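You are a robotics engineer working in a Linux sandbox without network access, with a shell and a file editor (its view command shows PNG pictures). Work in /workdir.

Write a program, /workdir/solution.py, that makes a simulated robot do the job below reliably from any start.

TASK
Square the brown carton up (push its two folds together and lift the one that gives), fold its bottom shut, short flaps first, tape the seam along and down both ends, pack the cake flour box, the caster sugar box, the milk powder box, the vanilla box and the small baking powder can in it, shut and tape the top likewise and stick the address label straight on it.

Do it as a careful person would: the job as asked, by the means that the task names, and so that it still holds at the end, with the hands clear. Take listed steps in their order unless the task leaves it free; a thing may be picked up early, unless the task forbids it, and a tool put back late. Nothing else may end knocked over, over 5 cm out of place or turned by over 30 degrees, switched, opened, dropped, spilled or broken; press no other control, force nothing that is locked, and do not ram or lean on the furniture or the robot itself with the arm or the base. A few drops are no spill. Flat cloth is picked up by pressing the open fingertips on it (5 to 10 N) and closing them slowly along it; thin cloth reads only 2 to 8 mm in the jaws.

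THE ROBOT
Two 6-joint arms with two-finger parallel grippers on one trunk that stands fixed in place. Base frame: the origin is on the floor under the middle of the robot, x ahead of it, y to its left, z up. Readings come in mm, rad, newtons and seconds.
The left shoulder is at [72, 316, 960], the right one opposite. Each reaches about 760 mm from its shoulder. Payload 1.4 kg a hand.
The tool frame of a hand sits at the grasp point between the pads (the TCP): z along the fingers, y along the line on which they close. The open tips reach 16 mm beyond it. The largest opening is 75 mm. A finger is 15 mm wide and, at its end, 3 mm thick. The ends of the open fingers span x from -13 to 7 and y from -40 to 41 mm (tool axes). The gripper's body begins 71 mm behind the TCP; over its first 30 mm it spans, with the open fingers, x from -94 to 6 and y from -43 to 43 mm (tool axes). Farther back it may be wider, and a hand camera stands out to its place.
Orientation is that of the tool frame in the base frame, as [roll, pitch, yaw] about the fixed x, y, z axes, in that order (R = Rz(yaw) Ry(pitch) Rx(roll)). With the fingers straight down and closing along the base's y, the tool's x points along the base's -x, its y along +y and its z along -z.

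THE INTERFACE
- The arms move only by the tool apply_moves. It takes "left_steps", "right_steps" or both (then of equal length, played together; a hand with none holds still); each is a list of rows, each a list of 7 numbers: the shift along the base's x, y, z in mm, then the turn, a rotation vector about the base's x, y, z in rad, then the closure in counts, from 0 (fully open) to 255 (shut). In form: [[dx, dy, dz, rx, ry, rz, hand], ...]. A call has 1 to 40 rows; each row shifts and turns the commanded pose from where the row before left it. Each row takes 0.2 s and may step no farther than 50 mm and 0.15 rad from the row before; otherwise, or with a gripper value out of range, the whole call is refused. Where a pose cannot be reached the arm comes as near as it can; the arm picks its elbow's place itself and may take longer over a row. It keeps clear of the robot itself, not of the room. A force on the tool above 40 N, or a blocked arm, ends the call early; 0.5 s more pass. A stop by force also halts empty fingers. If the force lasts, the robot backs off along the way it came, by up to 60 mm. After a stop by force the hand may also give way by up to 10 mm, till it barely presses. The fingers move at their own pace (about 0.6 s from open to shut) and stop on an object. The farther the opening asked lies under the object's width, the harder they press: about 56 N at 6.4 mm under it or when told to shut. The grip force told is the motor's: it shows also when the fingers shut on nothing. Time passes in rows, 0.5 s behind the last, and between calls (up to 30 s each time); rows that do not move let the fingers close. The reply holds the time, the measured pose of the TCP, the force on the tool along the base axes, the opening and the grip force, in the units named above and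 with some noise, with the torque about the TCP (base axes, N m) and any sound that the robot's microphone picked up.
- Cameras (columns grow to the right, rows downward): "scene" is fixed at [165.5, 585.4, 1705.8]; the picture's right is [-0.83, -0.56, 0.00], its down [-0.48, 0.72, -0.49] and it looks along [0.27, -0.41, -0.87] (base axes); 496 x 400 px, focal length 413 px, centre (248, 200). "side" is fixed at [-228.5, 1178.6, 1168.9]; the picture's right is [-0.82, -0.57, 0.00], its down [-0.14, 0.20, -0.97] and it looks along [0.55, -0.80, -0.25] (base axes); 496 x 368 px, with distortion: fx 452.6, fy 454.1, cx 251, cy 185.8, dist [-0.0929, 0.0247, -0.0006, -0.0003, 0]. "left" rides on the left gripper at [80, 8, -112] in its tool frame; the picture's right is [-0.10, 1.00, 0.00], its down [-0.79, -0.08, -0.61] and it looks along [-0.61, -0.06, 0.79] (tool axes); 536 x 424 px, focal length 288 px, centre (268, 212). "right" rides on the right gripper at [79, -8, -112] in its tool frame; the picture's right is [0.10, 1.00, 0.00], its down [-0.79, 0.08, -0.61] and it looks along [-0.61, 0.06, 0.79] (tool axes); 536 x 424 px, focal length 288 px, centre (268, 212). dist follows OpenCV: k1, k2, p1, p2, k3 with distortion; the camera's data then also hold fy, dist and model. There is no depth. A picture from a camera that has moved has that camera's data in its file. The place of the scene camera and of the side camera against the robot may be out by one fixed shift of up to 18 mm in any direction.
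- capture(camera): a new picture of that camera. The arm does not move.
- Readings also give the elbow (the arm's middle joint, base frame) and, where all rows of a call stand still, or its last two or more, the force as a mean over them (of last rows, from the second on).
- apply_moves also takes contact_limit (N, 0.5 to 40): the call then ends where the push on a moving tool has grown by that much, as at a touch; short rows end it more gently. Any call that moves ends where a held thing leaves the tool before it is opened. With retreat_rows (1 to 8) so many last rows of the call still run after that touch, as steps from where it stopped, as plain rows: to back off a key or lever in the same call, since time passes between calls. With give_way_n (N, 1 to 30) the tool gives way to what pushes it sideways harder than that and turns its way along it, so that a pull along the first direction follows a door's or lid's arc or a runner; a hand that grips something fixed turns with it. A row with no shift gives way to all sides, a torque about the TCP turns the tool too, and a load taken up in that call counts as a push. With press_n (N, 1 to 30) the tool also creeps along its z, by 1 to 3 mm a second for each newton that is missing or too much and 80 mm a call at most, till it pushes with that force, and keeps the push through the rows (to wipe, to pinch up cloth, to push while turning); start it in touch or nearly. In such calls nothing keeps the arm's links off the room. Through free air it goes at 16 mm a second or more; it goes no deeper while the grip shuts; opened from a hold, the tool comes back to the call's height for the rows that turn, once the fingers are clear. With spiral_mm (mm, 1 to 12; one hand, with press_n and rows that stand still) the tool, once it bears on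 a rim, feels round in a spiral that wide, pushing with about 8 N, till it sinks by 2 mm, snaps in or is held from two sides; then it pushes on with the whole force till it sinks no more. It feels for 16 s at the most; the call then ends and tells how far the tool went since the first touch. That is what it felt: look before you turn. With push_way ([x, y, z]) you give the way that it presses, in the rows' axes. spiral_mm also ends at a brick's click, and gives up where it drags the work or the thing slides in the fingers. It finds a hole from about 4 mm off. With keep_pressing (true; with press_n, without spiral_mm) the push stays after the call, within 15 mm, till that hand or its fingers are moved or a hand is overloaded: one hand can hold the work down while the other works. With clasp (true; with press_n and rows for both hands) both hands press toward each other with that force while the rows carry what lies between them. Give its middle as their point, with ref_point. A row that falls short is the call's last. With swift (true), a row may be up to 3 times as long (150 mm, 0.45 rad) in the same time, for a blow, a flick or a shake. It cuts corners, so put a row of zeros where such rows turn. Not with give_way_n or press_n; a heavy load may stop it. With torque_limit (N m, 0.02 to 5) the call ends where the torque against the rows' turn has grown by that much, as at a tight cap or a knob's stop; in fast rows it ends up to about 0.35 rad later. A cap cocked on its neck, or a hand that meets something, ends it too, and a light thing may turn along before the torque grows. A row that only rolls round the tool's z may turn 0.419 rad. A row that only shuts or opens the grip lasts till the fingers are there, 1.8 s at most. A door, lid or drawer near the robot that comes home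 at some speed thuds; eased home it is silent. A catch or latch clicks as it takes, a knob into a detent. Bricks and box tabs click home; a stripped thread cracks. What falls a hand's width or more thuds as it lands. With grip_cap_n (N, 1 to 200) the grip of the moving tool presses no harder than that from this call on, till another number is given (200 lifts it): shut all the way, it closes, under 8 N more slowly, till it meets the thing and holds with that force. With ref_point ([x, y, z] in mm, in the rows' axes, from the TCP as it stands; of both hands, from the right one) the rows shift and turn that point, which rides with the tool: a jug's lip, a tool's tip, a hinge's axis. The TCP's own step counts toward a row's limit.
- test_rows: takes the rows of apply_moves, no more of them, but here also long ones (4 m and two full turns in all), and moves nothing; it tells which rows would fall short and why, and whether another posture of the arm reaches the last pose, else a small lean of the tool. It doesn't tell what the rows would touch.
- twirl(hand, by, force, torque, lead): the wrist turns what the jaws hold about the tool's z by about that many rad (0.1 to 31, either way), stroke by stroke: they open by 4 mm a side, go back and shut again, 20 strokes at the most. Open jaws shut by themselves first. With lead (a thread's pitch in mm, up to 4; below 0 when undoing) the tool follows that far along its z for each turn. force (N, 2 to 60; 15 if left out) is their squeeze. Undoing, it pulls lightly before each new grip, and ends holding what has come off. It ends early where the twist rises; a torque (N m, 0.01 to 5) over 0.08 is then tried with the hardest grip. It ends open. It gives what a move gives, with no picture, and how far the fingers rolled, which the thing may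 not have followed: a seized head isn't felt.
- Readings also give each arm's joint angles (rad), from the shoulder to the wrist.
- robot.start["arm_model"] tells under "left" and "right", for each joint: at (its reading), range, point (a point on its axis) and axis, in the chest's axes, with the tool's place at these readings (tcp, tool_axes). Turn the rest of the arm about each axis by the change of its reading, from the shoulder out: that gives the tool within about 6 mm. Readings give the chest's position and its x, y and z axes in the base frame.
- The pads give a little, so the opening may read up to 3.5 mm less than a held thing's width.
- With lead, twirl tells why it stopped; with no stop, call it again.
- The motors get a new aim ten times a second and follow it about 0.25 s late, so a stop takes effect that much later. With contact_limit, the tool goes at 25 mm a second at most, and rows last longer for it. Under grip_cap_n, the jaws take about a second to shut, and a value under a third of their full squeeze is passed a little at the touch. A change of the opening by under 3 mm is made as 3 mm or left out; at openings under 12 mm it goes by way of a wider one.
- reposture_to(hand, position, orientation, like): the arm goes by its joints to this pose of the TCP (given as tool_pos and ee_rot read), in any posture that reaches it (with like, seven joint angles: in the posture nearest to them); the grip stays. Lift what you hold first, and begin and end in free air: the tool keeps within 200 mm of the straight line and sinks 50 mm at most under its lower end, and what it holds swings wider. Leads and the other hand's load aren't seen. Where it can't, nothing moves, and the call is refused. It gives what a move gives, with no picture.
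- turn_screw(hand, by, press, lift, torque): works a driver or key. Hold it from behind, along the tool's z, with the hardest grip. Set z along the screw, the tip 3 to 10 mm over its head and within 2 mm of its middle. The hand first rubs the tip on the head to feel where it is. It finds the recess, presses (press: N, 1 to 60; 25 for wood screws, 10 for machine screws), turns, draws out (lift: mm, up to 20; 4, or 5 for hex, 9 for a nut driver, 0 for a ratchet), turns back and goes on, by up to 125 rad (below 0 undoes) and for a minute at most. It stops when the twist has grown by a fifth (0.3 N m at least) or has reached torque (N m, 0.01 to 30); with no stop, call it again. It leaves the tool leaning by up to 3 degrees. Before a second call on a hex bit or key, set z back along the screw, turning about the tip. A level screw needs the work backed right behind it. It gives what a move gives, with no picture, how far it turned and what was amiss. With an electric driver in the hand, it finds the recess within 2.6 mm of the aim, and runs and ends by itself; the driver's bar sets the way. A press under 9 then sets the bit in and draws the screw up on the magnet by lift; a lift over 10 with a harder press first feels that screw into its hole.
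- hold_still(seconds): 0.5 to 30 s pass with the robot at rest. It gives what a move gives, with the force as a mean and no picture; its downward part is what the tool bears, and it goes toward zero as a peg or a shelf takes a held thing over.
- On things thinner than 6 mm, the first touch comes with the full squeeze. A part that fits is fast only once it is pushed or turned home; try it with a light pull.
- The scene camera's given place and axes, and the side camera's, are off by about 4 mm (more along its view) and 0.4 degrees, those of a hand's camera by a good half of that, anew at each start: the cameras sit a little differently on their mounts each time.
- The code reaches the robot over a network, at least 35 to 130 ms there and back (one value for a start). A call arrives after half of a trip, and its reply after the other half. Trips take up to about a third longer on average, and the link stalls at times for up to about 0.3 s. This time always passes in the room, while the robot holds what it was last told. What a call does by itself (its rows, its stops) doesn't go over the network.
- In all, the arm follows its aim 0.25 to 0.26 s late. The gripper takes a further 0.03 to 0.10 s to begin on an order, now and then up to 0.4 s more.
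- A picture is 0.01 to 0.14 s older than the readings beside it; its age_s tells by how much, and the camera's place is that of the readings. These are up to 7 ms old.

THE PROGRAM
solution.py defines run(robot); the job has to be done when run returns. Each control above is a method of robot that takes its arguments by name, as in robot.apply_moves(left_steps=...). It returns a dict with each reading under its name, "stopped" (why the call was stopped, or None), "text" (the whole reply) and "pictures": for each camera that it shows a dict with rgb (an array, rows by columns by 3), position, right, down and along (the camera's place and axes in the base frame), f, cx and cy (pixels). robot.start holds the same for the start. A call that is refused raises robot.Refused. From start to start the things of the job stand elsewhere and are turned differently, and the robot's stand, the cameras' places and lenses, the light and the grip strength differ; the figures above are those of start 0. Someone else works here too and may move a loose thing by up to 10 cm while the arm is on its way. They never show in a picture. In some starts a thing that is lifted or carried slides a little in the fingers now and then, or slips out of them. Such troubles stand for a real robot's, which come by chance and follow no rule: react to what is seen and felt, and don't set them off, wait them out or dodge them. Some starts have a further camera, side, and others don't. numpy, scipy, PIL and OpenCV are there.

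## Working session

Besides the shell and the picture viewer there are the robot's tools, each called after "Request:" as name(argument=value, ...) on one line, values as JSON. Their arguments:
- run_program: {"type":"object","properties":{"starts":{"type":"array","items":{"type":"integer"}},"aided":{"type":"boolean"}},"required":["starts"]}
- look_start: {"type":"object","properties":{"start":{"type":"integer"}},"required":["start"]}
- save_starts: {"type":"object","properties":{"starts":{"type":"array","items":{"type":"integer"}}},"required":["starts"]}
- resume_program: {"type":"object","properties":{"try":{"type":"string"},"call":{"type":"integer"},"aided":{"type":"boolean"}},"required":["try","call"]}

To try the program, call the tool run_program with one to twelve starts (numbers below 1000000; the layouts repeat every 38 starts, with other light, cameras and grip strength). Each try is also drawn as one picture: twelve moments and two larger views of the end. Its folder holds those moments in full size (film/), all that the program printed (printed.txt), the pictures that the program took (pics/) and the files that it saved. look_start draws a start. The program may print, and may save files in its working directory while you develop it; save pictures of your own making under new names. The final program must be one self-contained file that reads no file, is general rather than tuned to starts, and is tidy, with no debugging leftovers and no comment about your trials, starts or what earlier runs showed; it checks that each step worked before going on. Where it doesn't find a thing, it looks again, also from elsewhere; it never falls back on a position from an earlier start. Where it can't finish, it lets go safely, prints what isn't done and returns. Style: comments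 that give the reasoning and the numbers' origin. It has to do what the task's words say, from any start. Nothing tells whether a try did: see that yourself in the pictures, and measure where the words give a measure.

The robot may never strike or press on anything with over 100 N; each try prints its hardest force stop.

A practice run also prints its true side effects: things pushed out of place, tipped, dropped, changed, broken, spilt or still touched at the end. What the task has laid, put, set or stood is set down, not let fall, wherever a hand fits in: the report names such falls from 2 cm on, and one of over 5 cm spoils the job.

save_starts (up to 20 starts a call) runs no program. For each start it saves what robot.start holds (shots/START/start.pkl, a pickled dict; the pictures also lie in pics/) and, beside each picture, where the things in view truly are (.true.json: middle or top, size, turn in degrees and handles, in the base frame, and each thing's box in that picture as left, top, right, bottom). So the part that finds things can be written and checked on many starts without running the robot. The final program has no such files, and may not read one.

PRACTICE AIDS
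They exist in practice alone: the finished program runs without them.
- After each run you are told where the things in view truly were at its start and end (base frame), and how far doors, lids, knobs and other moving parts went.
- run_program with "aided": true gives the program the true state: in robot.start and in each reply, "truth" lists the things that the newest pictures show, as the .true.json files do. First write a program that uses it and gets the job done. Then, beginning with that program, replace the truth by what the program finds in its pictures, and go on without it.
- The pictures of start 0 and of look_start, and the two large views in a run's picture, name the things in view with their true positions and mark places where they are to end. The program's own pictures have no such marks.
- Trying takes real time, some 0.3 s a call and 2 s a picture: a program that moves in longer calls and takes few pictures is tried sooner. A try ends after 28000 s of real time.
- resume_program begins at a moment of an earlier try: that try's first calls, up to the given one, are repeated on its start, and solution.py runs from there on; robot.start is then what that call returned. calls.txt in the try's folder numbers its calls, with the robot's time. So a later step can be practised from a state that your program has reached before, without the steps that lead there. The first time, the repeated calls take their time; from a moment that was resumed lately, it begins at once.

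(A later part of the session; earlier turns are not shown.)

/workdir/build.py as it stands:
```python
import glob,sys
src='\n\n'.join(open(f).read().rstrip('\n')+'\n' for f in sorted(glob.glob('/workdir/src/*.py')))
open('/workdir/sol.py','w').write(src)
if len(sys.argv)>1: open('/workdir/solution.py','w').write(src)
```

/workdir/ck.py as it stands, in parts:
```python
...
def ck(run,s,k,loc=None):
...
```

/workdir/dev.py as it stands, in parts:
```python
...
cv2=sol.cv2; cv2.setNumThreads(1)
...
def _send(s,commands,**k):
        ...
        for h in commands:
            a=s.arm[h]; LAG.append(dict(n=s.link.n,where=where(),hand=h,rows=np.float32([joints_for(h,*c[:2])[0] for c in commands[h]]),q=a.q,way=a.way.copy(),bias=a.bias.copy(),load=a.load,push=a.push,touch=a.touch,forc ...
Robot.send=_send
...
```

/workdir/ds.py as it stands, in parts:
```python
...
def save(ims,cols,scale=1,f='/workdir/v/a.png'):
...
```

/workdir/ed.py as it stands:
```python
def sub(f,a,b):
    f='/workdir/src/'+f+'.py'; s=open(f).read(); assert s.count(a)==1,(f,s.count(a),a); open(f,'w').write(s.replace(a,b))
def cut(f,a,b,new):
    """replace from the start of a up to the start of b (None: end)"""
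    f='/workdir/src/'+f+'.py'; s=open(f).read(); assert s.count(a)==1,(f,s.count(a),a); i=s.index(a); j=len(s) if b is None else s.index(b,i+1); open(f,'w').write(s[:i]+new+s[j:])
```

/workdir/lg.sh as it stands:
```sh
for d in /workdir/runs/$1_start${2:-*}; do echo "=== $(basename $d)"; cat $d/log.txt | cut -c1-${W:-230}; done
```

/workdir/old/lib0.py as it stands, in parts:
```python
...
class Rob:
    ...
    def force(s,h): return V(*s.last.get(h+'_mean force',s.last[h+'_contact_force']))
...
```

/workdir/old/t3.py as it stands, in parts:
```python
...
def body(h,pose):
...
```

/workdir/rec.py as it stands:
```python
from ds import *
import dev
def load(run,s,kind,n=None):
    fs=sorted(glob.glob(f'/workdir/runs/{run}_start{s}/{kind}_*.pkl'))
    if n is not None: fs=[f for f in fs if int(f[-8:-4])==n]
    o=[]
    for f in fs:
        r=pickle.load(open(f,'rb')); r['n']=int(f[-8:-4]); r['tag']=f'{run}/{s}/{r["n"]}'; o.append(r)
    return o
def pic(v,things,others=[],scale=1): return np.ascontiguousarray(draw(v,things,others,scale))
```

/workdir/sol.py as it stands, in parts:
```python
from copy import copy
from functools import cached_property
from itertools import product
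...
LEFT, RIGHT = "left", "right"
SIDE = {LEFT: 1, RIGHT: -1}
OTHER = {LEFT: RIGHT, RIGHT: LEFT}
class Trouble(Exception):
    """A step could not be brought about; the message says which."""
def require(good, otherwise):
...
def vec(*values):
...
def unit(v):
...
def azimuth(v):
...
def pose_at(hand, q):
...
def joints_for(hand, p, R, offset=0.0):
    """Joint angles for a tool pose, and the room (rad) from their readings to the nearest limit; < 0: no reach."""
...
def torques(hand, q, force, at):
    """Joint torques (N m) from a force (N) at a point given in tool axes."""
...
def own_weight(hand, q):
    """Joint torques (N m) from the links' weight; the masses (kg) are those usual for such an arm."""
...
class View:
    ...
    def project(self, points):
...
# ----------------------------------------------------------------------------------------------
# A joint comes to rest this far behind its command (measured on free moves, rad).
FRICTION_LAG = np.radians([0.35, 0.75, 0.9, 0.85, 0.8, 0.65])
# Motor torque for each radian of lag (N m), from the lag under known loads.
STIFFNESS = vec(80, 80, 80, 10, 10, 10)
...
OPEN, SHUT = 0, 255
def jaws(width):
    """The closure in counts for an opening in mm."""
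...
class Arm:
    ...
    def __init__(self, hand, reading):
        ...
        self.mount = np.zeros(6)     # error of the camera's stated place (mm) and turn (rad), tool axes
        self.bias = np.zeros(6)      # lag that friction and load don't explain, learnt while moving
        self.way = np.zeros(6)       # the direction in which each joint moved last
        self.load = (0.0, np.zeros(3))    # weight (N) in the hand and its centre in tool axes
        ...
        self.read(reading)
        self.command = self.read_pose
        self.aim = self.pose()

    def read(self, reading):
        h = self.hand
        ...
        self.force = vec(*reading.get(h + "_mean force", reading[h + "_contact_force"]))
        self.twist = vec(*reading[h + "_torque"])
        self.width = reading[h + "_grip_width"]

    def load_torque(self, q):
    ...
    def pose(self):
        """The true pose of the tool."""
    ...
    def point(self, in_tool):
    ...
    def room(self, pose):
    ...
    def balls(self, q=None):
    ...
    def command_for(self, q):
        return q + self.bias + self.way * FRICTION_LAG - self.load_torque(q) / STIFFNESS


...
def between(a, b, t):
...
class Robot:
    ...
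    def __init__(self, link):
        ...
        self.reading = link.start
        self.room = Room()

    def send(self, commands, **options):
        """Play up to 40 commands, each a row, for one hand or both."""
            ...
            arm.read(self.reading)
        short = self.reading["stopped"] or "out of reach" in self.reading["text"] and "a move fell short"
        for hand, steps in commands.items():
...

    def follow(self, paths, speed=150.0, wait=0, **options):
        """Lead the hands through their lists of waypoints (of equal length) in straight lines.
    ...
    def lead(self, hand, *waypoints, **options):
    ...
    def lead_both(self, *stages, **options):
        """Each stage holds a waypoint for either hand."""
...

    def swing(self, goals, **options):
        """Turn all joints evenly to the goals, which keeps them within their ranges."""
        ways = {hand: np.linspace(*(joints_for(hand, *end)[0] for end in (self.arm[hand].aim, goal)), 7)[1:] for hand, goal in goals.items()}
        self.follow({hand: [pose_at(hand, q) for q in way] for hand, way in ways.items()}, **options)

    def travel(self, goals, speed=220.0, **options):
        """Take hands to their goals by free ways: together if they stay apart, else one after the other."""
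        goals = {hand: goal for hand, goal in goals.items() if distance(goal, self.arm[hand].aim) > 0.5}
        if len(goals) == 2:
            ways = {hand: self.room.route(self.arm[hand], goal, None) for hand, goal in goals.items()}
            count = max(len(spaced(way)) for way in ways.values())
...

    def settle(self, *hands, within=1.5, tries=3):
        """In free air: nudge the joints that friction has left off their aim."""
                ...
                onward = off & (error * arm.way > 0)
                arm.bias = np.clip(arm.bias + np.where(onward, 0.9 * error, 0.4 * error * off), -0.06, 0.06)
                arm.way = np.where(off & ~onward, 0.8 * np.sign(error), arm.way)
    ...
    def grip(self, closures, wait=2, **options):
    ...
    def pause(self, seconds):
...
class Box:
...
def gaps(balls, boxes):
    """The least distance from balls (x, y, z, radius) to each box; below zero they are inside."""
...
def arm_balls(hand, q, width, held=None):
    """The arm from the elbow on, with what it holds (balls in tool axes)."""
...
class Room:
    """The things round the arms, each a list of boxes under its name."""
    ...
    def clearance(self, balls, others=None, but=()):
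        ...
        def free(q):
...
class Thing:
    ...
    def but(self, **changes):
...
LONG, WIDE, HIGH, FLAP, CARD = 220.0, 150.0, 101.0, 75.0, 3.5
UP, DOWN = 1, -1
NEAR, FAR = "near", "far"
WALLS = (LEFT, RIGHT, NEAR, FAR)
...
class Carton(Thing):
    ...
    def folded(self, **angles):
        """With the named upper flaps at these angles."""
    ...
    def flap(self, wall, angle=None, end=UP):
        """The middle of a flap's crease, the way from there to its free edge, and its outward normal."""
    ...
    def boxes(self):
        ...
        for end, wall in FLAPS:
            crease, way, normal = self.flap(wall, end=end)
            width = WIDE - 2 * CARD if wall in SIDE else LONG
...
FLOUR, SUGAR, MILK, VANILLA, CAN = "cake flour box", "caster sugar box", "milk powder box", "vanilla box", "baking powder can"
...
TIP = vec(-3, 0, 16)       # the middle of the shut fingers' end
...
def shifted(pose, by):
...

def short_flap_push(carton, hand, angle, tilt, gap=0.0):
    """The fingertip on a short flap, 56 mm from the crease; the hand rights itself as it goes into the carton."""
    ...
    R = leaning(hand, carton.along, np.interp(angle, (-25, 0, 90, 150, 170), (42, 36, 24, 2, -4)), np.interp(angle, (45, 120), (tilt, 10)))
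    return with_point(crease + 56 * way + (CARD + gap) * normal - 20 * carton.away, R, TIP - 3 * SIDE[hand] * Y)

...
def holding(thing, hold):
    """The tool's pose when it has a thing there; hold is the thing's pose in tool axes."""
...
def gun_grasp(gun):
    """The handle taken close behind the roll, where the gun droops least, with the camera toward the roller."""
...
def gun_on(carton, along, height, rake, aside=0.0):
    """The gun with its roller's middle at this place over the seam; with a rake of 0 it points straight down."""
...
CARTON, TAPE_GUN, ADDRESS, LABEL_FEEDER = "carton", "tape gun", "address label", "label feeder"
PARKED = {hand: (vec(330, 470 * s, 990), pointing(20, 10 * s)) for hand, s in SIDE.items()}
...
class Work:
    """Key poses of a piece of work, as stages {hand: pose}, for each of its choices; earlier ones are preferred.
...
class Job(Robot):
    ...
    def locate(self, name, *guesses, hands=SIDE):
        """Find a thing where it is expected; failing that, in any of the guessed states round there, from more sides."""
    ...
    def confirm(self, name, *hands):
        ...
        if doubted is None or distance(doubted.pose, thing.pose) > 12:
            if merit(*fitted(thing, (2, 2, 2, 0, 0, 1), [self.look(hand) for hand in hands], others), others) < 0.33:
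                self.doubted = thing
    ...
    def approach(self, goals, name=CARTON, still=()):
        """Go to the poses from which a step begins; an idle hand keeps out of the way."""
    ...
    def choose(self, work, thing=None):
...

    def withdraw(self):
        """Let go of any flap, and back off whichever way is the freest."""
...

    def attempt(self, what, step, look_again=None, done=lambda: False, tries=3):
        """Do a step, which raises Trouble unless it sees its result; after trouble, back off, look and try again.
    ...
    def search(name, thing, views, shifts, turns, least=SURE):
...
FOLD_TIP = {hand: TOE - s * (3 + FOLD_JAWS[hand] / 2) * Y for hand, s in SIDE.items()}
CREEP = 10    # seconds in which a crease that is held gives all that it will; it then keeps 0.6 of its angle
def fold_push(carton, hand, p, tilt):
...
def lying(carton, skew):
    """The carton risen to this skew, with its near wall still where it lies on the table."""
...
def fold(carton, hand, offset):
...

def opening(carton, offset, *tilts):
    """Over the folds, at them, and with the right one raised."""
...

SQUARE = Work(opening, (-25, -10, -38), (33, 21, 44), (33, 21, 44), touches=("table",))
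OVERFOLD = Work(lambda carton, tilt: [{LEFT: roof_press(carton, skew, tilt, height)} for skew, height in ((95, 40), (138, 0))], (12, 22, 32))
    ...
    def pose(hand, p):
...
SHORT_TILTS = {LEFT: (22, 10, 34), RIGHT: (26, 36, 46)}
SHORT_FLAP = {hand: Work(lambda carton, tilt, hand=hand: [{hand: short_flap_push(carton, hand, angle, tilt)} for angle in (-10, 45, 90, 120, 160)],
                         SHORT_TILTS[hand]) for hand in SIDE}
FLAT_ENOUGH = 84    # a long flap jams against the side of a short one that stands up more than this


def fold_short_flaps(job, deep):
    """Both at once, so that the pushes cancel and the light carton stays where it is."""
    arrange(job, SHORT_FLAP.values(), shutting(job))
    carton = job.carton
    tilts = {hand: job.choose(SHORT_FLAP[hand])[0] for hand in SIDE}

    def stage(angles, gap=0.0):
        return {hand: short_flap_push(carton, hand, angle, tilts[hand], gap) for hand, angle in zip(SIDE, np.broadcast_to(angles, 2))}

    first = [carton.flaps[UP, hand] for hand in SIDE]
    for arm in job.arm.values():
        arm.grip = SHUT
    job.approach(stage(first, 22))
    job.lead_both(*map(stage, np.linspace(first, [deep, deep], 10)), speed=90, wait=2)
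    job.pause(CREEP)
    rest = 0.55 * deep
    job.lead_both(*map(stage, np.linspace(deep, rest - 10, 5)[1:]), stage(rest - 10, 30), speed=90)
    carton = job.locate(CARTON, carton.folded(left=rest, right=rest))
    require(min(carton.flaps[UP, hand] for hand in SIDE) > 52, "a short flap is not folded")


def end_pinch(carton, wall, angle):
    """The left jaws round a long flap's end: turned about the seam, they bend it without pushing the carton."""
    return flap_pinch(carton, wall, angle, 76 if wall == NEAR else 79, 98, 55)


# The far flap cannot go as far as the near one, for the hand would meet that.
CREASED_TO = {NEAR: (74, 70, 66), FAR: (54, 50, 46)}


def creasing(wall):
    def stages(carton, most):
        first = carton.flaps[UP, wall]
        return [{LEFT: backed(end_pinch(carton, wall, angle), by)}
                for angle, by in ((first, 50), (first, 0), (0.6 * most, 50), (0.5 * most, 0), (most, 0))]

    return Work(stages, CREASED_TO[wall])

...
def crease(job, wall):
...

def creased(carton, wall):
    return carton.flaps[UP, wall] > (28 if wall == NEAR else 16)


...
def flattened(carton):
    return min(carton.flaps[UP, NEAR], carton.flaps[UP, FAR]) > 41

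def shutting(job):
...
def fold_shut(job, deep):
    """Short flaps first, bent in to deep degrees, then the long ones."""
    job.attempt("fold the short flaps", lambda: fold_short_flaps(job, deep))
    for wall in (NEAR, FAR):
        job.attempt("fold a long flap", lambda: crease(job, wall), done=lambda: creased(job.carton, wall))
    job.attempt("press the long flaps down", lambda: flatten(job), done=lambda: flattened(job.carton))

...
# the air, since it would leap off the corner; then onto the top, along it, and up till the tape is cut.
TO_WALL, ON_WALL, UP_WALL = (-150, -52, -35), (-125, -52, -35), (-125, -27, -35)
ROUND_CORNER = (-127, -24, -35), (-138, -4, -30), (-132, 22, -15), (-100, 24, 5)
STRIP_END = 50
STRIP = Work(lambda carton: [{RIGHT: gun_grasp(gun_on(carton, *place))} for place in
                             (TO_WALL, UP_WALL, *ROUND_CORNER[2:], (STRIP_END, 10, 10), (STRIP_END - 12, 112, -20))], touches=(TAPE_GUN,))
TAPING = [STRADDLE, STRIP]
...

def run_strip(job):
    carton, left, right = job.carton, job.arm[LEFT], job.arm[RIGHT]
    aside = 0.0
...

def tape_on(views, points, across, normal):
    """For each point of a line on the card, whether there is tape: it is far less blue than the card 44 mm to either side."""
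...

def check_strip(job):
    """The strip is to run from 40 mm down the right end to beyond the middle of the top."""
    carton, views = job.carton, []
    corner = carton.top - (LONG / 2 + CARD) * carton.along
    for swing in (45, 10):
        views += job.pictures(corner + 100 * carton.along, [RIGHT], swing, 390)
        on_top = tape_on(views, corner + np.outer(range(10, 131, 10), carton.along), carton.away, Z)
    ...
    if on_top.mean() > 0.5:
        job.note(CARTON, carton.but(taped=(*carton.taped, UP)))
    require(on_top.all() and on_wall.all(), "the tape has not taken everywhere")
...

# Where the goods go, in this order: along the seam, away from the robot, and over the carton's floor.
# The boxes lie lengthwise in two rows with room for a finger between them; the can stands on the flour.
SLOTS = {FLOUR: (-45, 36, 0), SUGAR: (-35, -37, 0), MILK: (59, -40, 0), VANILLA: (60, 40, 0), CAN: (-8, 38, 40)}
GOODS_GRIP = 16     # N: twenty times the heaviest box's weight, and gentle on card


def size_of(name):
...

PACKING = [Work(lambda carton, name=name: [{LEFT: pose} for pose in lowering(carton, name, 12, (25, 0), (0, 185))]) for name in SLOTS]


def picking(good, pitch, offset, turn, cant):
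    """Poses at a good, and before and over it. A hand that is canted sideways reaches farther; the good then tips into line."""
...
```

```bash
cd /workdir && cat mock.py ck.py; W=150 bash lg.sh 075 76 | sed -n '/taping the bottom/,$p' | head -24
```

```text
# dry run on a layout: the arms go exactly where they are aimed and things are where they are expected
import sys,time,traceback,pickle
from lay import *
import sol
class Link:
    def __init__(s,n): s.start=pickle.load(open(f'/workdir/shots/{n}/start.pkl','rb')); s.t=0; s.n=0
    def hold_still(s,seconds): s.t+=seconds
VERB=len(sys.argv)>2 and sys.argv[2]=='v'
class Mock(Job):
    def send(s,rows,**k):
        for h in rows:
            a=s.arm[h]; a.grip=rows[h][-1][2]; a.command=rows[h][-1][:2]; a.q=a.reading_for(a.aim); a.read_pose=pose_at(h,a.q); a.width=75*(1-a.grip/255)
            if a.held is not None and h==LEFT: a.width=s.w
        s.link.t+=.2*len(rows[h])+.6; s.link.n+=1
    def settle(s,*a,**k): pass
    def look(s,h): s.pics+=1; return Link.__new__(Link)
    def confirm(s,n,*h): s.pics+=len(h)
    def locate(s,name,*g,hands=SIDE):
        g=g[0] if g else s.things[name]; s.note(name,g); s.pictures(g.p+20*Z,[h for h in hands if s.arm[h].held is None]); return g
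    def best_place(s,*a):
        s.np=getattr(s,'np',0)+1; return Job.best_place(s,*a)
    def choose(s,work,thing=None):
        e,c=s.best_choice(work,thing or s.carton); s.eases.append((round(e),sys._getframe(1).f_code.co_name.replace('<dictcomp>',sys._getframe(2).f_code.co_name),c)); return c
    def follow(s,paths,*a,**k):
        for i in range(len(next(iter(paths.values())))):
            B={h:(arm.balls(joints_for(h,*paths[h][i][:2])[0]) if h in paths else arm.balls()) for h,arm in s.arm.items()}
            f=sys._getframe(1)
            while f.f_code.co_name in('lead','lead_both','shift','travel','approach','pictures','locate'): f=f.f_back
            w={'l|r':apartness(B[LEFT],B[RIGHT])-20}
            for h in paths:
                for n,b in s.room.things.items():
                    if n not in(CARTON,'table') and n not in GOODS and not(n in(TAPE_GUN,'board') and 'gun' in f.f_code.co_name) and not(n in(ADDRESS,LABEL_FEEDER) and 'label' in f.f_code.co_name) and not(n=='tray' and f.f_code.co_name=='pack'): w[h[0]+'|'+n]=gaps(B[h],b).min()
            for n,v in w.items():
                if v<2: key=f.f_code.co_name+':'+n; s.near[key]=min(s.near.get(key,9),round(v))
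        return Job.follow(s,paths,*a,**k)
    def attempt(s,what,step,*a,**k): return step()
sol.require=lambda g,t:None if g or not any(w in str(t) for w in('cannot get','no place','no room')) else (_ for _ in ()).throw(Trouble(t))
sol.measure_hold=lambda job:None
sol.measure_label=lambda job,hold:(job.pictures(job.arm[RIGHT].point(hold[0]),[LEFT],0,330),hold)[1]
sol.fitted=lambda t,s,v,*a:(t,v)
sol.tape_on=lambda v,p,*a:np.ones(len(p),bool)
def dry(n,upto=99):
    j=Mock(Link(n)); j.pics=0; j.w=40; j.eases=[]; j.near={}; th=layout(n); j.table_edge=th.pop('edge').p[0]; t0=time.time()
    for k,t in th.items(): j.note({'gun':TAPE_GUN,'label':ADDRESS,'feeder':LABEL_FEEDER}.get(k,k),t)
    j.gun_home=j.things[TAPE_GUN]
    for h in SIDE: j.arm[h].aim=survey_pose(h,*SURVEY[-1])
    out=['from %.0f,%.0f,%.0f'%(*j.carton.p[:2],azimuth(j.carton.along))]
    for name,step in STEPS[1:upto]:
        t=time.time()
        try: step(j)
        except Trouble as e: out.append('FAIL %s: %s @%s'%(step.__name__,e,[f.name for f in traceback.extract_tb(sys.exc_info()[2]) if f.name not in('<lambda>','attempt','dry')][1:])); break
        c=j.carton; s='%.0f,%.0f,%.0f'%(*c.p[:2],azimuth(c.along))
        if VERB: print(step.__name__,s,'%.0fs'%(time.time()-t),j.link.n,j.link.t)
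        if step.__name__ in('erect_carton','stand_carton','set_upright','shut_top','stick_label'): out.append(s)
    print(n,'e%.0f'%j.table_edge,*out,'| low',*['%s%s=%d'%(f,'' if not VERB else c,e) for e,f,c in j.eases if e<6 or VERB],'| near',*['%s=%d'%k for k in j.near.items()],'| %.0fs'%(time.time()-t0),*([j.link.n,j.link.t,j.pics] if VERB else []),flush=True)
    return j
if __name__=='__main__':
    for n in eval(sys.argv[1]): dry(n,int(os.environ.get('UPTO',99)))
# load a run's checkpoint (or a locate record) into the offline mock
import sys; sys.argv=sys.argv[:1]
from mock import *
import glob
def ck(run,s,k,loc=None):
    n,d,fr=pickle.load(open(f'/workdir/runs/{run}_start{s}/ck_{k}.pkl','rb'))
    j=Mock(Link(0)); j.pics=0; j.w=40; j.eases=[]; j.near={}; j.__dict__.update(d)
    if loc:
        r=pickle.load(open(f'/workdir/runs/{run}_start{s}/loc_{loc:04d}.pkl','rb'))
        for nm,t in r['things'].items(): j.note(nm,t)
        j.note(r['name'],r['result'])
    return j
def why(j,stages,touches=(),width=8.):
    for k,st in enumerate(stages):
        o={}; B={}
        for h in SIDE:
            if h in st:
                q,room=joints_for(h,*st[h][:2],j.arm[h].offset); o[h[0]+' room']=100*room; B[h]=arm_balls(h,q,width)
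                if room<.1: o[h[0]+' q'+str(np.round(q,2))]=-99
                for n,b in j.room.things.items():
                    if n not in (CARTON,*touches): o[h[0]+'|'+n]=gaps(B[h],b).min()
                if CARTON in st: o[h[0]+'|c']=gaps(B[h][B[h][:,3]>0],st[CARTON].boxes()).min()+8
        if len(B)==2: o['l|r']=apartness(B[LEFT],B[RIGHT])-20
        print(' ',k,*['%s=%.0f'%x for x in o.items() if x[1]<14])
def whyw(j,w,c):
    e,ch=j.best_choice(w,c); print(round(e),ch); why(j,w.stages(c,*ch),w.touches,w.width)
def mk(n):
    j=Mock(Link(n)); j.pics=0; j.w=40; j.eases=[]; j.near={}; th=layout(n); j.table_edge=th.pop('edge').p[0]
    for k,t in th.items(): j.note({'gun':TAPE_GUN,'label':ADDRESS,'feeder':LABEL_FEEDER}.get(k,k),t)
    j.gun_home=j.things[TAPE_GUN]
    for h in SIDE: j.arm[h].aim=survey_pose(h,*SURVEY[-1])
    return j
-- taping the bottom cpu 20s == ck6 call 434 t844
#452 find_either_way_up:1 carton (389,168,794) az121 sk92 18,-1,1,-3 m0.64/2v 4s d(1,0,1) r(-0,0,-0.2) sk0 1,-2,-0,-2
-- turning the carton over cpu 6s == ck7 call 453 t884
#467 spread_long_flaps:14 carton (392,167,793) az114 sk92 16,1,-10,-10 m0.62/2v 1s d(3,-1,1) r(0,0,0.1) sk-0 -1,-0,1,-1
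#480 splay_short_flaps:15 carton (405,168,794) az116 sk91 -36,-35,-11,-9 m0.59/2v 1s d(1,-1,2) r(1,0,0.3) sk-1 -3,1,0,-0
#505 pack:39 carton (405,168,794) az116 sk92 -37,-35,-9,-9 m0.59/2v 1s d(2,-0,1) r(1,0,0.4) sk-0 -3,1,2,-1
#529 pack:39 carton (404,168,793) az115 sk92 -36,-35,-11,-10 m0.60/2v 1s d(0,-1,1) r(1,1,0.2) sk-1 -3,1,0,-2
   c 541 pack:21 [27.] d(-3,10,1) r(0,0,1.3) sk-1 -3,1,0,-2 the carton is not where it was
While trying to pack the milk powder box: the carton is not where it was.
#553 look_for:1 carton (406,159,794) az114 sk92 -34,-36,-11,-10 m0.59/2v 2s d(-1,0,1) r(0,0,0.3) sk-0 -1,0,-0,-1
#559 look_for:3 powder (485,364,757) az15 m0.70/2v 0s d(1,0,-2) yaw0.1 tilt0
#582 pack:39 carton (409,146,794) az115 sk92 -35,-36,-11,-10 m0.58/2v 1s d(0,0,1) r(0,0,0.3) sk-0 -1,0,0,-1
   c 586 pack:9 [28.] d(-1,-0,-0) yaw0.1 tilt0 the vanilla box is not where it was
While trying to pack the vanilla box: the fingers missed it.
#600 look_for:1 carton (411,146,794) az116 sk92 -16,-36,-11,-9 m0.53/2v 1s d(2,-0,1) r(0,0,0.8) sk-0 35,0,-0,-1 BAD
#606 look_for:3 vanilla (509,303,758) az16 m0.59/2v 0s d(-1,1,-0) yaw-1.3 tilt0
While trying to pack the vanilla box: the fingers missed it.
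#623 look_for:1 carton (408,146,794) az115 sk92 -44,-36,-11,-9 m0.52/2v 1s d(-1,1,1) r(0,0,0.5) sk0 19,0,-0,-1 BAD
#629 look_for:3 vanilla (509,307,758) az17 m0.52/2v 0s d(-1,1,-0) yaw-0.9 tilt0
#653 pack:39 carton (411,146,793) az116 sk92 87,-35,-10,-10 m0.57/2v 1s d(3,0,1) r(0,0,0.7) sk-1 150,1,1,-2 BAD
   c 657 pack:9 [45.] d(1,-0,-2) yaw-16.9 tilt0 
#678 pack:39 carton (411,145,793) az115 sk91 87,-36,-10,-10 m0.56/2v 1s d(2,-0,0) r(0,0,0.4) sk-1 150,0,1,-2 BAD
-- packing cpu 29s == ck8 call 679 t1269
While trying to move the carton: the fingers cannot get at the carton's ends.
```

```bash
cd /workdir && cat > e1.py <<'E'
from ed import *
# ---- arms
sub('a_base','from copy import copy\n','import re\nfrom copy import copy\n')
cut('b_robot','# A joint comes to rest this far','# Motor torque for each','''# A joint comes to rest this far behind its command, and farther for each N m that it bears; and it
# sags by so much whichever way it came (rad, fitted to some 400 free moves).
FRICTION_LAG, LAG_BY_LOAD = np.radians([[0.39, 0.52, 0.31, 0.74, 0.65, 0.74], [0, 0.07, 0.13, 0.33, 0.6, 0.5]])
JOINT_SAG = np.radians([0, 0.13, 0.2, 0.1, 0, 0])
''')
sub('b_robot',"""        self.bias = np.zeros(6)      # lag that friction and load don't explain, learnt while moving
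""","""        self.bias = np.zeros(6)      # lag that friction and load don't explain, learnt at the place of work
""")
sub('b_robot',"""        self.command = self.read_pose
        self.aim = self.pose()
""","""        self.command = self.read_pose
        self.astray = False          # whether the robot has changed the command to one that it does not tell
        self.aim = self.pose()
""")
sub('b_robot',"""        return q + self.bias + self.way * FRICTION_LAG - self.load_torque(q) / STIFFNESS
""","""        load = self.load_torque(q)
        friction = FRICTION_LAG + LAG_BY_LOAD * np.abs(own_weight(self.hand, q) + load)
        return q + self.bias + self.way * friction - JOINT_SAG - load / STIFFNESS
""")
sub('b_robot',"""        self.room = Room()
""","""        self.room = Room()
        self.heard = ""
""")
cut('b_robot','        short = self.reading["stopped"] or','    def follow(','''        self.heard += "".join(re.findall("heard:.*", self.reading["text"]))
        stopped, short = self.reading["stopped"], re.search(r"out of reach.*?row (\\d+)", self.reading["text"])
        for hand, steps in commands.items():
            arm = self.arm[hand]
            if stopped:
                # The robot has then set its command to the pose that it measured.
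                arm.command, arm.aim, arm.push = arm.read_pose, arm.pose(), 0 * Z
            elif short:
                # Its command then ends somewhere within the row that fell short.
                last = int(short[1])
                arm.command, arm.aim, arm.astray = between(*[arm.command, *steps][last - 1:last + 1], 0.5), arm.pose(), True
            else:
                arm.command = steps[-1][:2]
            arm.grip = steps[-1][2]
        require(not stopped and not short, stopped or "a move fell short")

''')
cut('b_robot','    def swing(','    def travel(','')
sub('b_robot',"""        if len(goals) == 2:
            ways =""","""        for hand in goals:
            self.arm[hand].bias = np.zeros(6)
        if len(goals) == 2:
            ways =""")
sub('b_robot',"        self.twist = vec(*reading[h + \"_torque\"])\n","")
sub('b_robot',"-0.06, 0.06)","-0.04, 0.04)")
# ---- job
sub('g_job',"others), others) < 0.33:","others), others) < 0.3:")
cut('g_job','    def withdraw(self):','    def attempt(','''    def back_off(self, arm):
        """Let go of any flap, and leave by whichever way is the freest."""
        if self.room.clearance(arm.balls()) < 25:
            if arm.held is None:
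                self.grip({arm.hand: jaws(arm.width + 20 * (arm.grip == SHUT and arm.width > 1))})
            back = -arm.aim[1][:, 2]
            ways = [shifted(arm.aim, far * unit(way)) for far in (70, 40, 15) for way in (back, back + Z, Z)]
            self.lead(arm.hand, max(ways, key=lambda pose: min(self.room.clearance(arm.balls(joints_for(arm.hand, *pose)[0])),
                                                               1000 * arm.room(pose))), speed=60, wait=1)
        if arm.astray:
            # In free air the readings tell the command.
            arm.command, arm.astray = pose_at(arm.hand, arm.command_for(arm.q)), False

    def withdraw(self):
        """Get both hands free. A move that is cut short on the way is no reason to leave out the others."""
        for move in (self.relax, *(lambda arm=arm: self.back_off(arm) for arm in self.arm.values())):
            for _ in range(2):
                with suppress(Trouble):
                    move()
                    break

''')
sub('a_base','from copy import copy\n','from contextlib import suppress\nfrom copy import copy\n')
sub('g_job',"done=lambda: False, tries=3):","done=lambda: False, tries=4):")
# ---- erect
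cut('h_erect','def opening(carton','SQUARE = Work','''def straining(hand, pose, force):
    """The pose that is commanded for the hand to push its fold with this force: the robot keeps that, too, off its body."""
    q = joints_for(hand, *pose)[0]
    return pose_at(hand, q + torques(hand, q, force, FOLD_TIP[hand]) / STIFFNESS)


def opening(carton, offset, *tilts):
    """Over the folds, at them, pushing them, and with the right one raised."""
    stages = [{hand: fold_push(carton, hand, fold(lying(carton, skew), hand, offset) + SIDE[hand] * gap * carton.along + height * Z, tilt)
               for hand, tilt in zip(SIDE, tilts)} for skew, gap, height in ((carton.skew, 6, 0), (carton.skew, 35, 48), (45, 0, 0), (100, 0, 0))]
    return stages + [{hand: straining(hand, pose, -SIDE[hand] * 12 * carton.along) for hand, pose in stages[0].items()}]


''')
# ---- short flaps
cut('f_poses','def short_flap_push(','    crease, way','''def short_flap_push(carton, hand, angle, tilt, gap=0.0, out=56.0):
    """The fingertip on a short flap, so far out from the crease; the hand rights itself as it goes into the carton."""
''')
sub('f_poses',"crease + 56 * way + (CARD + gap) * normal - 20","crease + out * way + (CARD + gap) * normal - 20")
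cut('i_shut','SHORT_FLAP = {','def end_pinch','''FLAT_ENOUGH = 84    # a long flap jams against the side of a short one that stands up more than this


def backstop(carton, hand, tilt, gap):
    """The fingertip on its end wall, just under the crease."""
    return short_flap_push(carton, hand, 0, tilt, gap, -14)


def short_flap_work(hand):
    def stages(carton, tilt):
        pushes = [short_flap_push(carton, hand, angle, tilt) for angle in (-10, 45, 90, 120, 160)]
        return [{hand: pose} for pose in (backstop(carton, hand, tilt, 15), *pushes)]

    return Work(stages, SHORT_TILTS[hand])


SHORT_FLAP = {hand: short_flap_work(hand) for hand in SIDE}


def ready_for_short_flaps(job):
    arrange(job, SHORT_FLAP.values(), shutting(job))
    for arm in job.arm.values():
        arm.grip, arm.touch = SHUT, TIP
    return job.carton, {hand: job.choose(SHORT_FLAP[hand])[0] for hand in SIDE}


def bend_short_flap(job, hand):
    """A fresh crease takes 3 N, and less than 1 N slides the carton: the other hand backs it."""
    (carton, tilts), other = ready_for_short_flaps(job), OTHER[hand]
    first = carton.flaps[UP, hand]

    def stage(angle, gap=0.0):
        return {hand: short_flap_push(carton, hand, angle, tilts[hand], gap), other: backstop(carton, other, tilts[other], gap - 2)}

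    job.approach(stage(first, 24))
    job.lead_both(*map(stage, np.linspace(first, 85, 6)), speed=90, wait=5)
    job.lead_both(stage(60), stage(35, 6), stage(25, 30), speed=90)
    job.locate(CARTON, carton.folded(**{hand: 35}))
    require(bent(job.carton, hand), "the flap did not keep its crease")


def bent(carton, hand):
    return carton.flaps[UP, hand] > 15


def fold_short_flaps(job, deep):
    """Once both are bent they are pushed on together, so that the pushes cancel."""
    carton, tilts = ready_for_short_flaps(job)

    def stage(angles, gap=0.0):
        return {hand: short_flap_push(carton, hand, angle, tilts[hand], gap) for hand, angle in zip(SIDE, np.broadcast_to(angles, 2))}

    first = [carton.flaps[UP, hand] for hand in SIDE]
    job.approach(stage(first, 22))
    job.lead_both(*map(stage, np.linspace(first, [deep, deep], 8)), speed=90, wait=2)
    job.pause(CREEP)
    rest = 0.55 * deep
    job.lead_both(*map(stage, np.linspace(deep, rest - 10, 5)[1:]), stage(rest - 10, 30), speed=90)
    carton = job.locate(CARTON, carton.folded(left=rest, right=rest))
    require(min(carton.flaps[UP, hand] for hand in SIDE) > 52, "a short flap is not folded")


''')
sub('i_shut',"(28 if wall == NEAR else 16)","(33 if wall == NEAR else 16)")
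sub('i_shut',"def creased(carton, wall):\n","def creased(carton, wall):\n    \"\"\"Pressed from above, two flaps that both stand steeper than some 30 degrees lock under the hand.\"\"\"\n")
sub('i_shut',"    return min(carton.flaps[UP, NEAR], carton.flaps[UP, FAR]) > 41","    return carton.flaps[UP, NEAR] + carton.flaps[UP, FAR] > 80 and min(carton.flaps[UP, NEAR], carton.flaps[UP, FAR]) > 36")
cut('i_shut','    job.attempt("fold the short flaps"','    job.attempt("press the long','''    for hand in SIDE:
        job.attempt("bend a short flap", lambda: bend_short_flap(job, hand), done=lambda: bent(job.carton, hand))
    job.attempt("fold the short flaps", lambda: fold_short_flaps(job, deep))
    # The near flap comes up once more, in case folding the far one has pushed it back.
    for wall in (NEAR, FAR, NEAR):
        if not creased(job.carton, wall):
            job.attempt("fold a long flap", lambda: crease(job, wall), done=lambda: creased(job.carton, wall))
''')
E
python3 e1.py && grep -n "swing(" src/*.py | head; sed -i 's/,twist=a.twist//' dev.py; python3 build.py
cat > t1.py <<'E'
from rec import *
ims=[]
for s,f in ((76,0),(106,0),(111,0),(96,-1)):
    fs=sorted(glob.glob(f'runs/075_start{s}/tape_*_0.pkl')); r=pickle.load(open(fs[1] if f==0 else fs[5],'rb')); pts,ac,n=r['args']
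    for v in r['views'][:2]:
        im=np.ascontiguousarray(v.rgb.copy())
        for p in v.project(pts[:,None]+np.outer((-14,-8,8,14,-48,-40,40,48),ac)).reshape(-1,2): cv2.circle(im,tuple(int(x) for x in p),1,(255,0,0),-1)
        ims.append(im[::-1,::-1])
save(ims,4,.7)
E
OPENBLAS_NUM_THREADS=1 python3 - < t1.py
```

```text
src/c_calib.py:184:        robot.swing({hand: survey_pose(hand, *posture) for hand in SIDE}, speed=160, wait=2)
```

View /workdir/v/a.png

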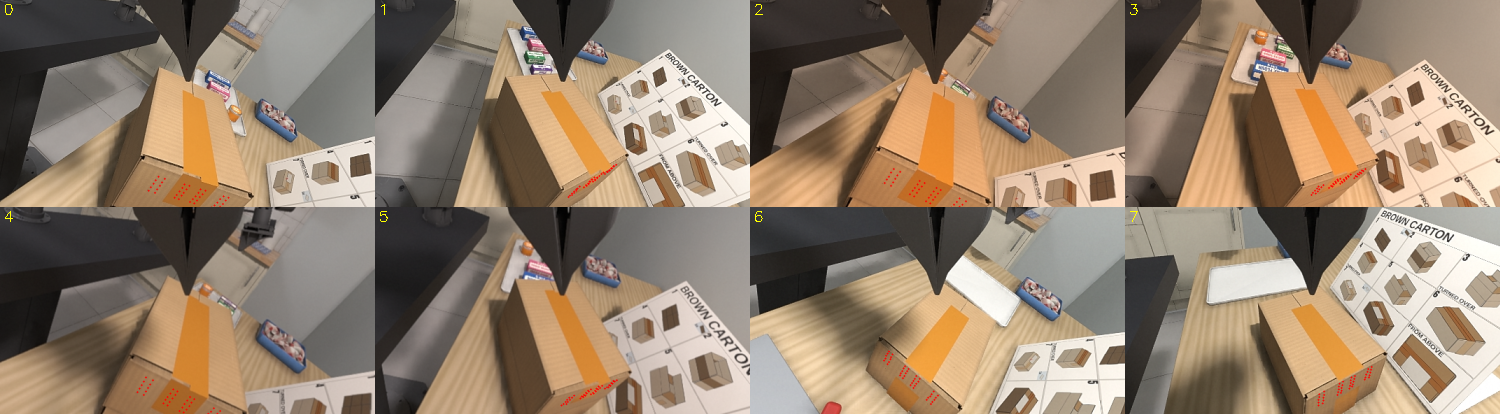

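```bash
cd /workdir && cat > e1.py <<'E'
from ed import *
sub('b_robot','    def travel(','''    def swing(self, goals, **options):
        """Turn all joints evenly to the goals, which keeps them within their ranges."""
        ways = {hand: np.linspace(*(joints_for(hand, *end)[0] for end in (self.arm[hand].aim, goal)), 7)[1:]
                for hand, goal in goals.items()}
        self.follow({hand: [pose_at(hand, q) for q in way] for hand, way in ways.items()}, **options)

    def travel(''')
sub('j_tape','''(-150, -52, -35), (-125, -52, -35), (-125, -27, -35)
ROUND_CORNER = (-127, -24, -35), (-138, -4, -30), (-132, 22, -15), (-100, 24, 5)
STRIP_END = 50''','''(-150, -49, -35), (-125, -49, -35), (-125, -31, -35)
STRIP_START, STRIP_END = -89, 50
ROUND_CORNER = (-127, -28, -35), (-138, -4, -30), (-132, 22, -15), (STRIP_START, 25, 5)''')
cut('j_tape','def run_strip(job):','def tape_on(','''def rolling(job, place, aside, inward=0.0, down=0.0):
    """The waypoint that has the roller at this place, pressing toward the left end and down."""
    return *holding(gun_on(job.carton, *place, aside), job.hold), inward * job.carton.along - down * Z


def roller_offset(job):
    arm = job.arm[RIGHT]
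    return arm.point(arm.touch) - job.carton.top


def roll_braced(job, waypoints, force, **options):
    """The left hand meets the gun's push on the end wall with a force that rises to this."""
    brace = [(*job.arm[LEFT].aim, -17 * Z - force * (k == len(waypoints)) * job.carton.along) for k in range(1, len(waypoints) + 1)]
    job.follow({RIGHT: waypoints, LEFT: brace}, **options)


def tape_up_wall(job):
    """The tape takes within 10 mm of the middle, and then rips off its roll audibly. Returns how far aside that was."""
    job.travel({RIGHT: rolling(job, TO_WALL, 0)[:2]}, wait=1)
    measure_hold(job)
    drift = 0.0
    for seam in (0, 0, -8, 8):
        aside, job.heard = seam - drift, ""
        job.lead(RIGHT, rolling(job, TO_WALL, aside))
        job.settle(RIGHT, tries=2)
        # It takes on a wall from 4.5 N and on the top from 3 N; the joints' friction may swallow 3 N more.
        roll_braced(job, [rolling(job, ON_WALL, aside, force) for force in (0, 7.5)], 4, speed=40, wait=2)
        job.lead(RIGHT, rolling(job, UP_WALL, aside, 7.5, -0.5), speed=40, wait=1)
        if "rip" in job.heard:
            return seam
        drift = roller_offset(job) @ job.carton.away - aside
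        roll_braced(job, [rolling(job, place, aside) for place in (UP_WALL, TO_WALL)], 0, speed=60)
    raise Trouble("the tape does not take on the end wall")


def tape_along_top(job, seam):
    left, right, aside, down = job.arm[LEFT], job.arm[RIGHT], seam, 8.0
    roll_braced(job, [rolling(job, place, aside) for place in ROUND_CORNER], 0, speed=60, wait=1)
    job.lead(RIGHT, rolling(job, (STRIP_START, 6, 5), aside), speed=40, wait=1)
    job.lead(RIGHT, rolling(job, (STRIP_START, 10, 5), aside, 0, down), speed=40, wait=2)
    for along in (-55, -15, STRIP_END):
        require(roller_offset(job)[2] > -4, "the roller ran off the top")
        if along == STRIP_END:
            # By now the tape holds the flaps, and the left hand is in the gun's way.
            job.lead(LEFT, (*left.aim, 0 * Z), shifted(left.aim, 40 * (Z + job.carton.along)), speed=100)
            job.travel({LEFT: PARKED[LEFT]})
        aside -= 0.7 * (roller_offset(job) @ job.carton.away - seam)
        down = np.clip(down + 0.7 * (7 - GUN_WEIGHT - right.force[2]), 6, 13)
        job.lead(RIGHT, rolling(job, (along, 10, 10), aside, 1, down), speed=60, wait=2)
    job.lead(RIGHT, *(rolling(job, place, aside) for place in CUTTING), speed=100, wait=1)


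''')
sub('j_tape','''STRIP = Work(lambda carton: [{RIGHT: gun_grasp(gun_on(carton, *place))} for place in
                             (TO_WALL, UP_WALL, *ROUND_CORNER[2:], (STRIP_END, 10, 10), (STRIP_END - 12, 112, -20))], touches=(TAPE_GUN,))''',
'''CUTTING = (STRIP_END, 12, 10), (STRIP_END, 46, 0), (STRIP_END - 12, 112, -20)
STRIP = Work(lambda carton: [{RIGHT: gun_grasp(gun_on(carton, *place))} for place in (TO_WALL, UP_WALL, *ROUND_CORNER[2:], *CUTTING[::2])],
             touches=(TAPE_GUN,))''')
sub('j_tape','carton, views = job.carton, []\n','carton, views = job.locate(CARTON), []\n')
sub('j_tape','for swing in (45, 10):','for swing in (45, 15, 70):')
sub('j_tape','corner + 100 * carton.along, [RIGHT], swing, 390','corner + 35 * carton.along - 10 * Z, [RIGHT], swing, 370')
sub('j_tape','carton.but(taped=(*carton.taped, UP)))','carton.folded(**dict.fromkeys(WALLS, 90)).but(taped=(*carton.taped, UP)))')
sub('j_tape','        run_strip(job)\n','        tape_along_top(job, tape_up_wall(job))\n')
sub('j_tape','    check_strip(job)\n    job.locate(CARTON)\n','    check_strip(job)\n')
# ---- packing
cut('l_pack','# Where the goods go','GOODS_GRIP','''# Where the goods go, in this order: along the seam, away from the robot, and over the carton's floor.
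# The boxes lie lengthwise in two rows with room for a finger between them; the can stands on the flour.
# The long boxes go to the left end, for there the hand's camera must stay back from the flap.
SLOTS = {FLOUR: (46, 36, 0), SUGAR: (44, -37, 0), MILK: (-48, -40, 0), VANILLA: (-56, 40, 0), CAN: (20, 38, 40)}
''')
cut('l_pack','PACKING = [','def picking','''# The usual grasp of each good, as pitch and offset along it.
GRASPS = {FLOUR: (10, -22), SUGAR: (10, -22), MILK: (20, 10), VANILLA: (20, 14), CAN: (10, 0)}
PACKING = [Work(lambda carton, name=name: [{LEFT: pose} for pose in lowering(carton, name, 12, GRASPS[name], (0, 80, 185))]) for name in SLOTS]


''')
E
python3 e1.py; python3 build.py; cat > t1.py <<'E'
from ck import *
j=ck('075',101,7); c=j.carton.folded(left=-35,right=-35,near=-10,far=-9).but(skew=90); print(c.p,azimuth(c.along))
def thick(c): return [Box(b.p+38*b.R[:,1],b.R,b.size+[0,76,0]) for k,b in enumerate(c.boxes()) if not 4<=k<8]
packed=[]
for name in SLOTS:
    boxes=thick(c)+[b for p in packed for b in slot(c,p).boxes()]; print(name)
    offs=(0,) if name==CAN else (-33,-22,-11,0,11,22)
    for pitch in (-10,0,10,15,20,25,30):
        o=[]
        for off in offs:
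            best=[]
            for lean in (10,14,18):
                poses=lowering(c,name,lean,(pitch,off),(0,25,50,80,110,185))
                G=np.min([gaps(arm_balls(LEFT,joints_for(LEFT,*p)[0],size_of(name)[1]+6),boxes) for p in poses[:-1]],0)
                best.append((G.min(),lean,G.argmin(),min(j.arm[LEFT].room(p) for p in poses)))
            g,lean,k,r=max(best); o.append('%3.0f/%d/%s r%-3.0f'%(g,lean,'LRNFlrnfPPPPP'[k],100*r))
        print('  %3d'%pitch,*o)
    packed.append(name)
E
OPENBLAS_NUM_THREADS=1 python3 - < t1.py
```

```text
[404.8  35.5 791.5] 113.90563427127861
cake flour box
  -10   8/18/r r44   12/18/N r54   12/18/N r59   12/18/N r63   12/18/N r67    9/18/L r70 
    0  11/14/f r74   11/14/f r78   11/14/f r81    3/10/F r78   -6/10/L r79  -13/10/L r80 
   10   4/14/L r83   -4/10/L r78  -13/10/L r78  -22/10/L r79  -25/10/L r79  -18/10/L r80 
   15  -8/10/L r77  -17/10/L r78  -26/10/L r78  -33/10/L r79  -27/10/L r79  -21/10/L r80 
   20 -20/10/L r77  -29/10/L r78  -38/10/L r78  -37/10/L r79  -30/10/L r79  -24/10/L r80 
   25 -32/10/L r77  -41/10/L r78  -48/10/L r78  -41/10/L r79  -35/10/L r79  -29/10/L r80 
   30 -43/10/L r88  -52/10/L r89  -53/10/L r89  -47/10/L r90  -41/10/L r90  -33/18/L r76 
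caster sugar box
  -10  -1/14/P r8    -1/14/P r17   -1/10/n r30   -1/10/n r34   -2/10/P r38   -2/10/P r41 
    0   2/10/P r48    2/10/P r51    2/10/P r52    2/10/P r53   -7/10/L r53  -16/10/L r54 
   10   1/10/P r50   -6/10/L r51  -15/10/L r52  -24/10/L r53  -30/10/L r53  -24/10/L r54 
   15  -9/10/L r50  -18/10/L r51  -27/10/L r52  -36/10/L r53  -33/10/L r53  -26/10/L r54 
   20 -21/10/L r50  -30/10/L r51  -39/10/L r52  -42/10/L r53  -36/10/L r53  -30/10/L r54 
   25 -33/10/L r50  -42/10/L r51  -51/10/L r52  -47/10/L r53  -41/10/L r53  -34/10/L r54 
   30 -45/10/L r63  -52/18/L r45  -57/18/L r46  -49/18/L r46  -42/10/L r64  -33/10/L r64 
milk powder box
  -10 -28/18/R r-80 -28/18/R r-70 -26/18/R r-60 -24/18/R r-51 -22/18/R r-41 -20/18/R r-31
    0 -35/18/r r-46 -33/18/r r-37 -31/18/r r-27 -29/18/r r-17 -21/10/R r10  -16/10/r r20 
   10 -36/10/R r1   -36/18/R r-18 -30/18/R r-10 -23/10/R r26  -14/14/R r19   -6/18/R r12 
   15 -31/10/R r1   -32/18/R r-18 -23/10/R r18  -14/10/R r26   -5/10/R r34    2/14/R r27 
   20 -29/18/R r-26 -22/10/R r10  -13/10/R r18   -4/10/R r26    1/14/r r19    4/14/l r27 
   25 -22/10/R r1   -13/10/R r10   -6/10/r r18    3/14/R r12    1/14/l r19   -8/10/l r41 
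   30 -16/10/r r20   -7/14/R r15    0/14/r r23    4/18/l r16   -7/18/l r23  -18/18/l r30 
vanilla box
  -10 -36/14/R r-59 -34/14/R r-49 -35/14/r r-38 -36/18/R r-22 -35/18/R r-11 -34/10/r r-15
    0 -45/18/R r-14 -46/10/R r-18 -43/10/R r-8  -35/14/R r10  -29/18/R r28  -20/10/R r22 
   10 -43/10/R r11  -36/10/R r21  -33/18/R r47  -26/18/R r57  -20/18/R r67  -13/14/R r69 
   15 -35/10/R r28  -34/10/R r36  -31/18/R r67  -22/18/R r77  -13/10/R r63   -4/10/R r71 
   20 -33/18/R r51  -30/10/R r36  -21/10/R r45  -12/10/R r54   -3/10/R r63    4/10/r r71 
   25 -30/10/R r28  -21/10/R r36  -12/10/R r45   -3/10/R r54    6/10/R r63   -2/10/l r71 
   30 -21/10/R r47  -14/10/R r55   -5/10/R r64    3/10/r r73    1/18/l r101 -10/18/l r102
baking powder can
  -10  15/18/f r41 
    0  16/18/f r69 
   10  16/18/f r80 
   15   9/14/L r77 
   20  -3/10/L r74 
   25 -15/10/L r77 
   30 -26/10/L r88 
```

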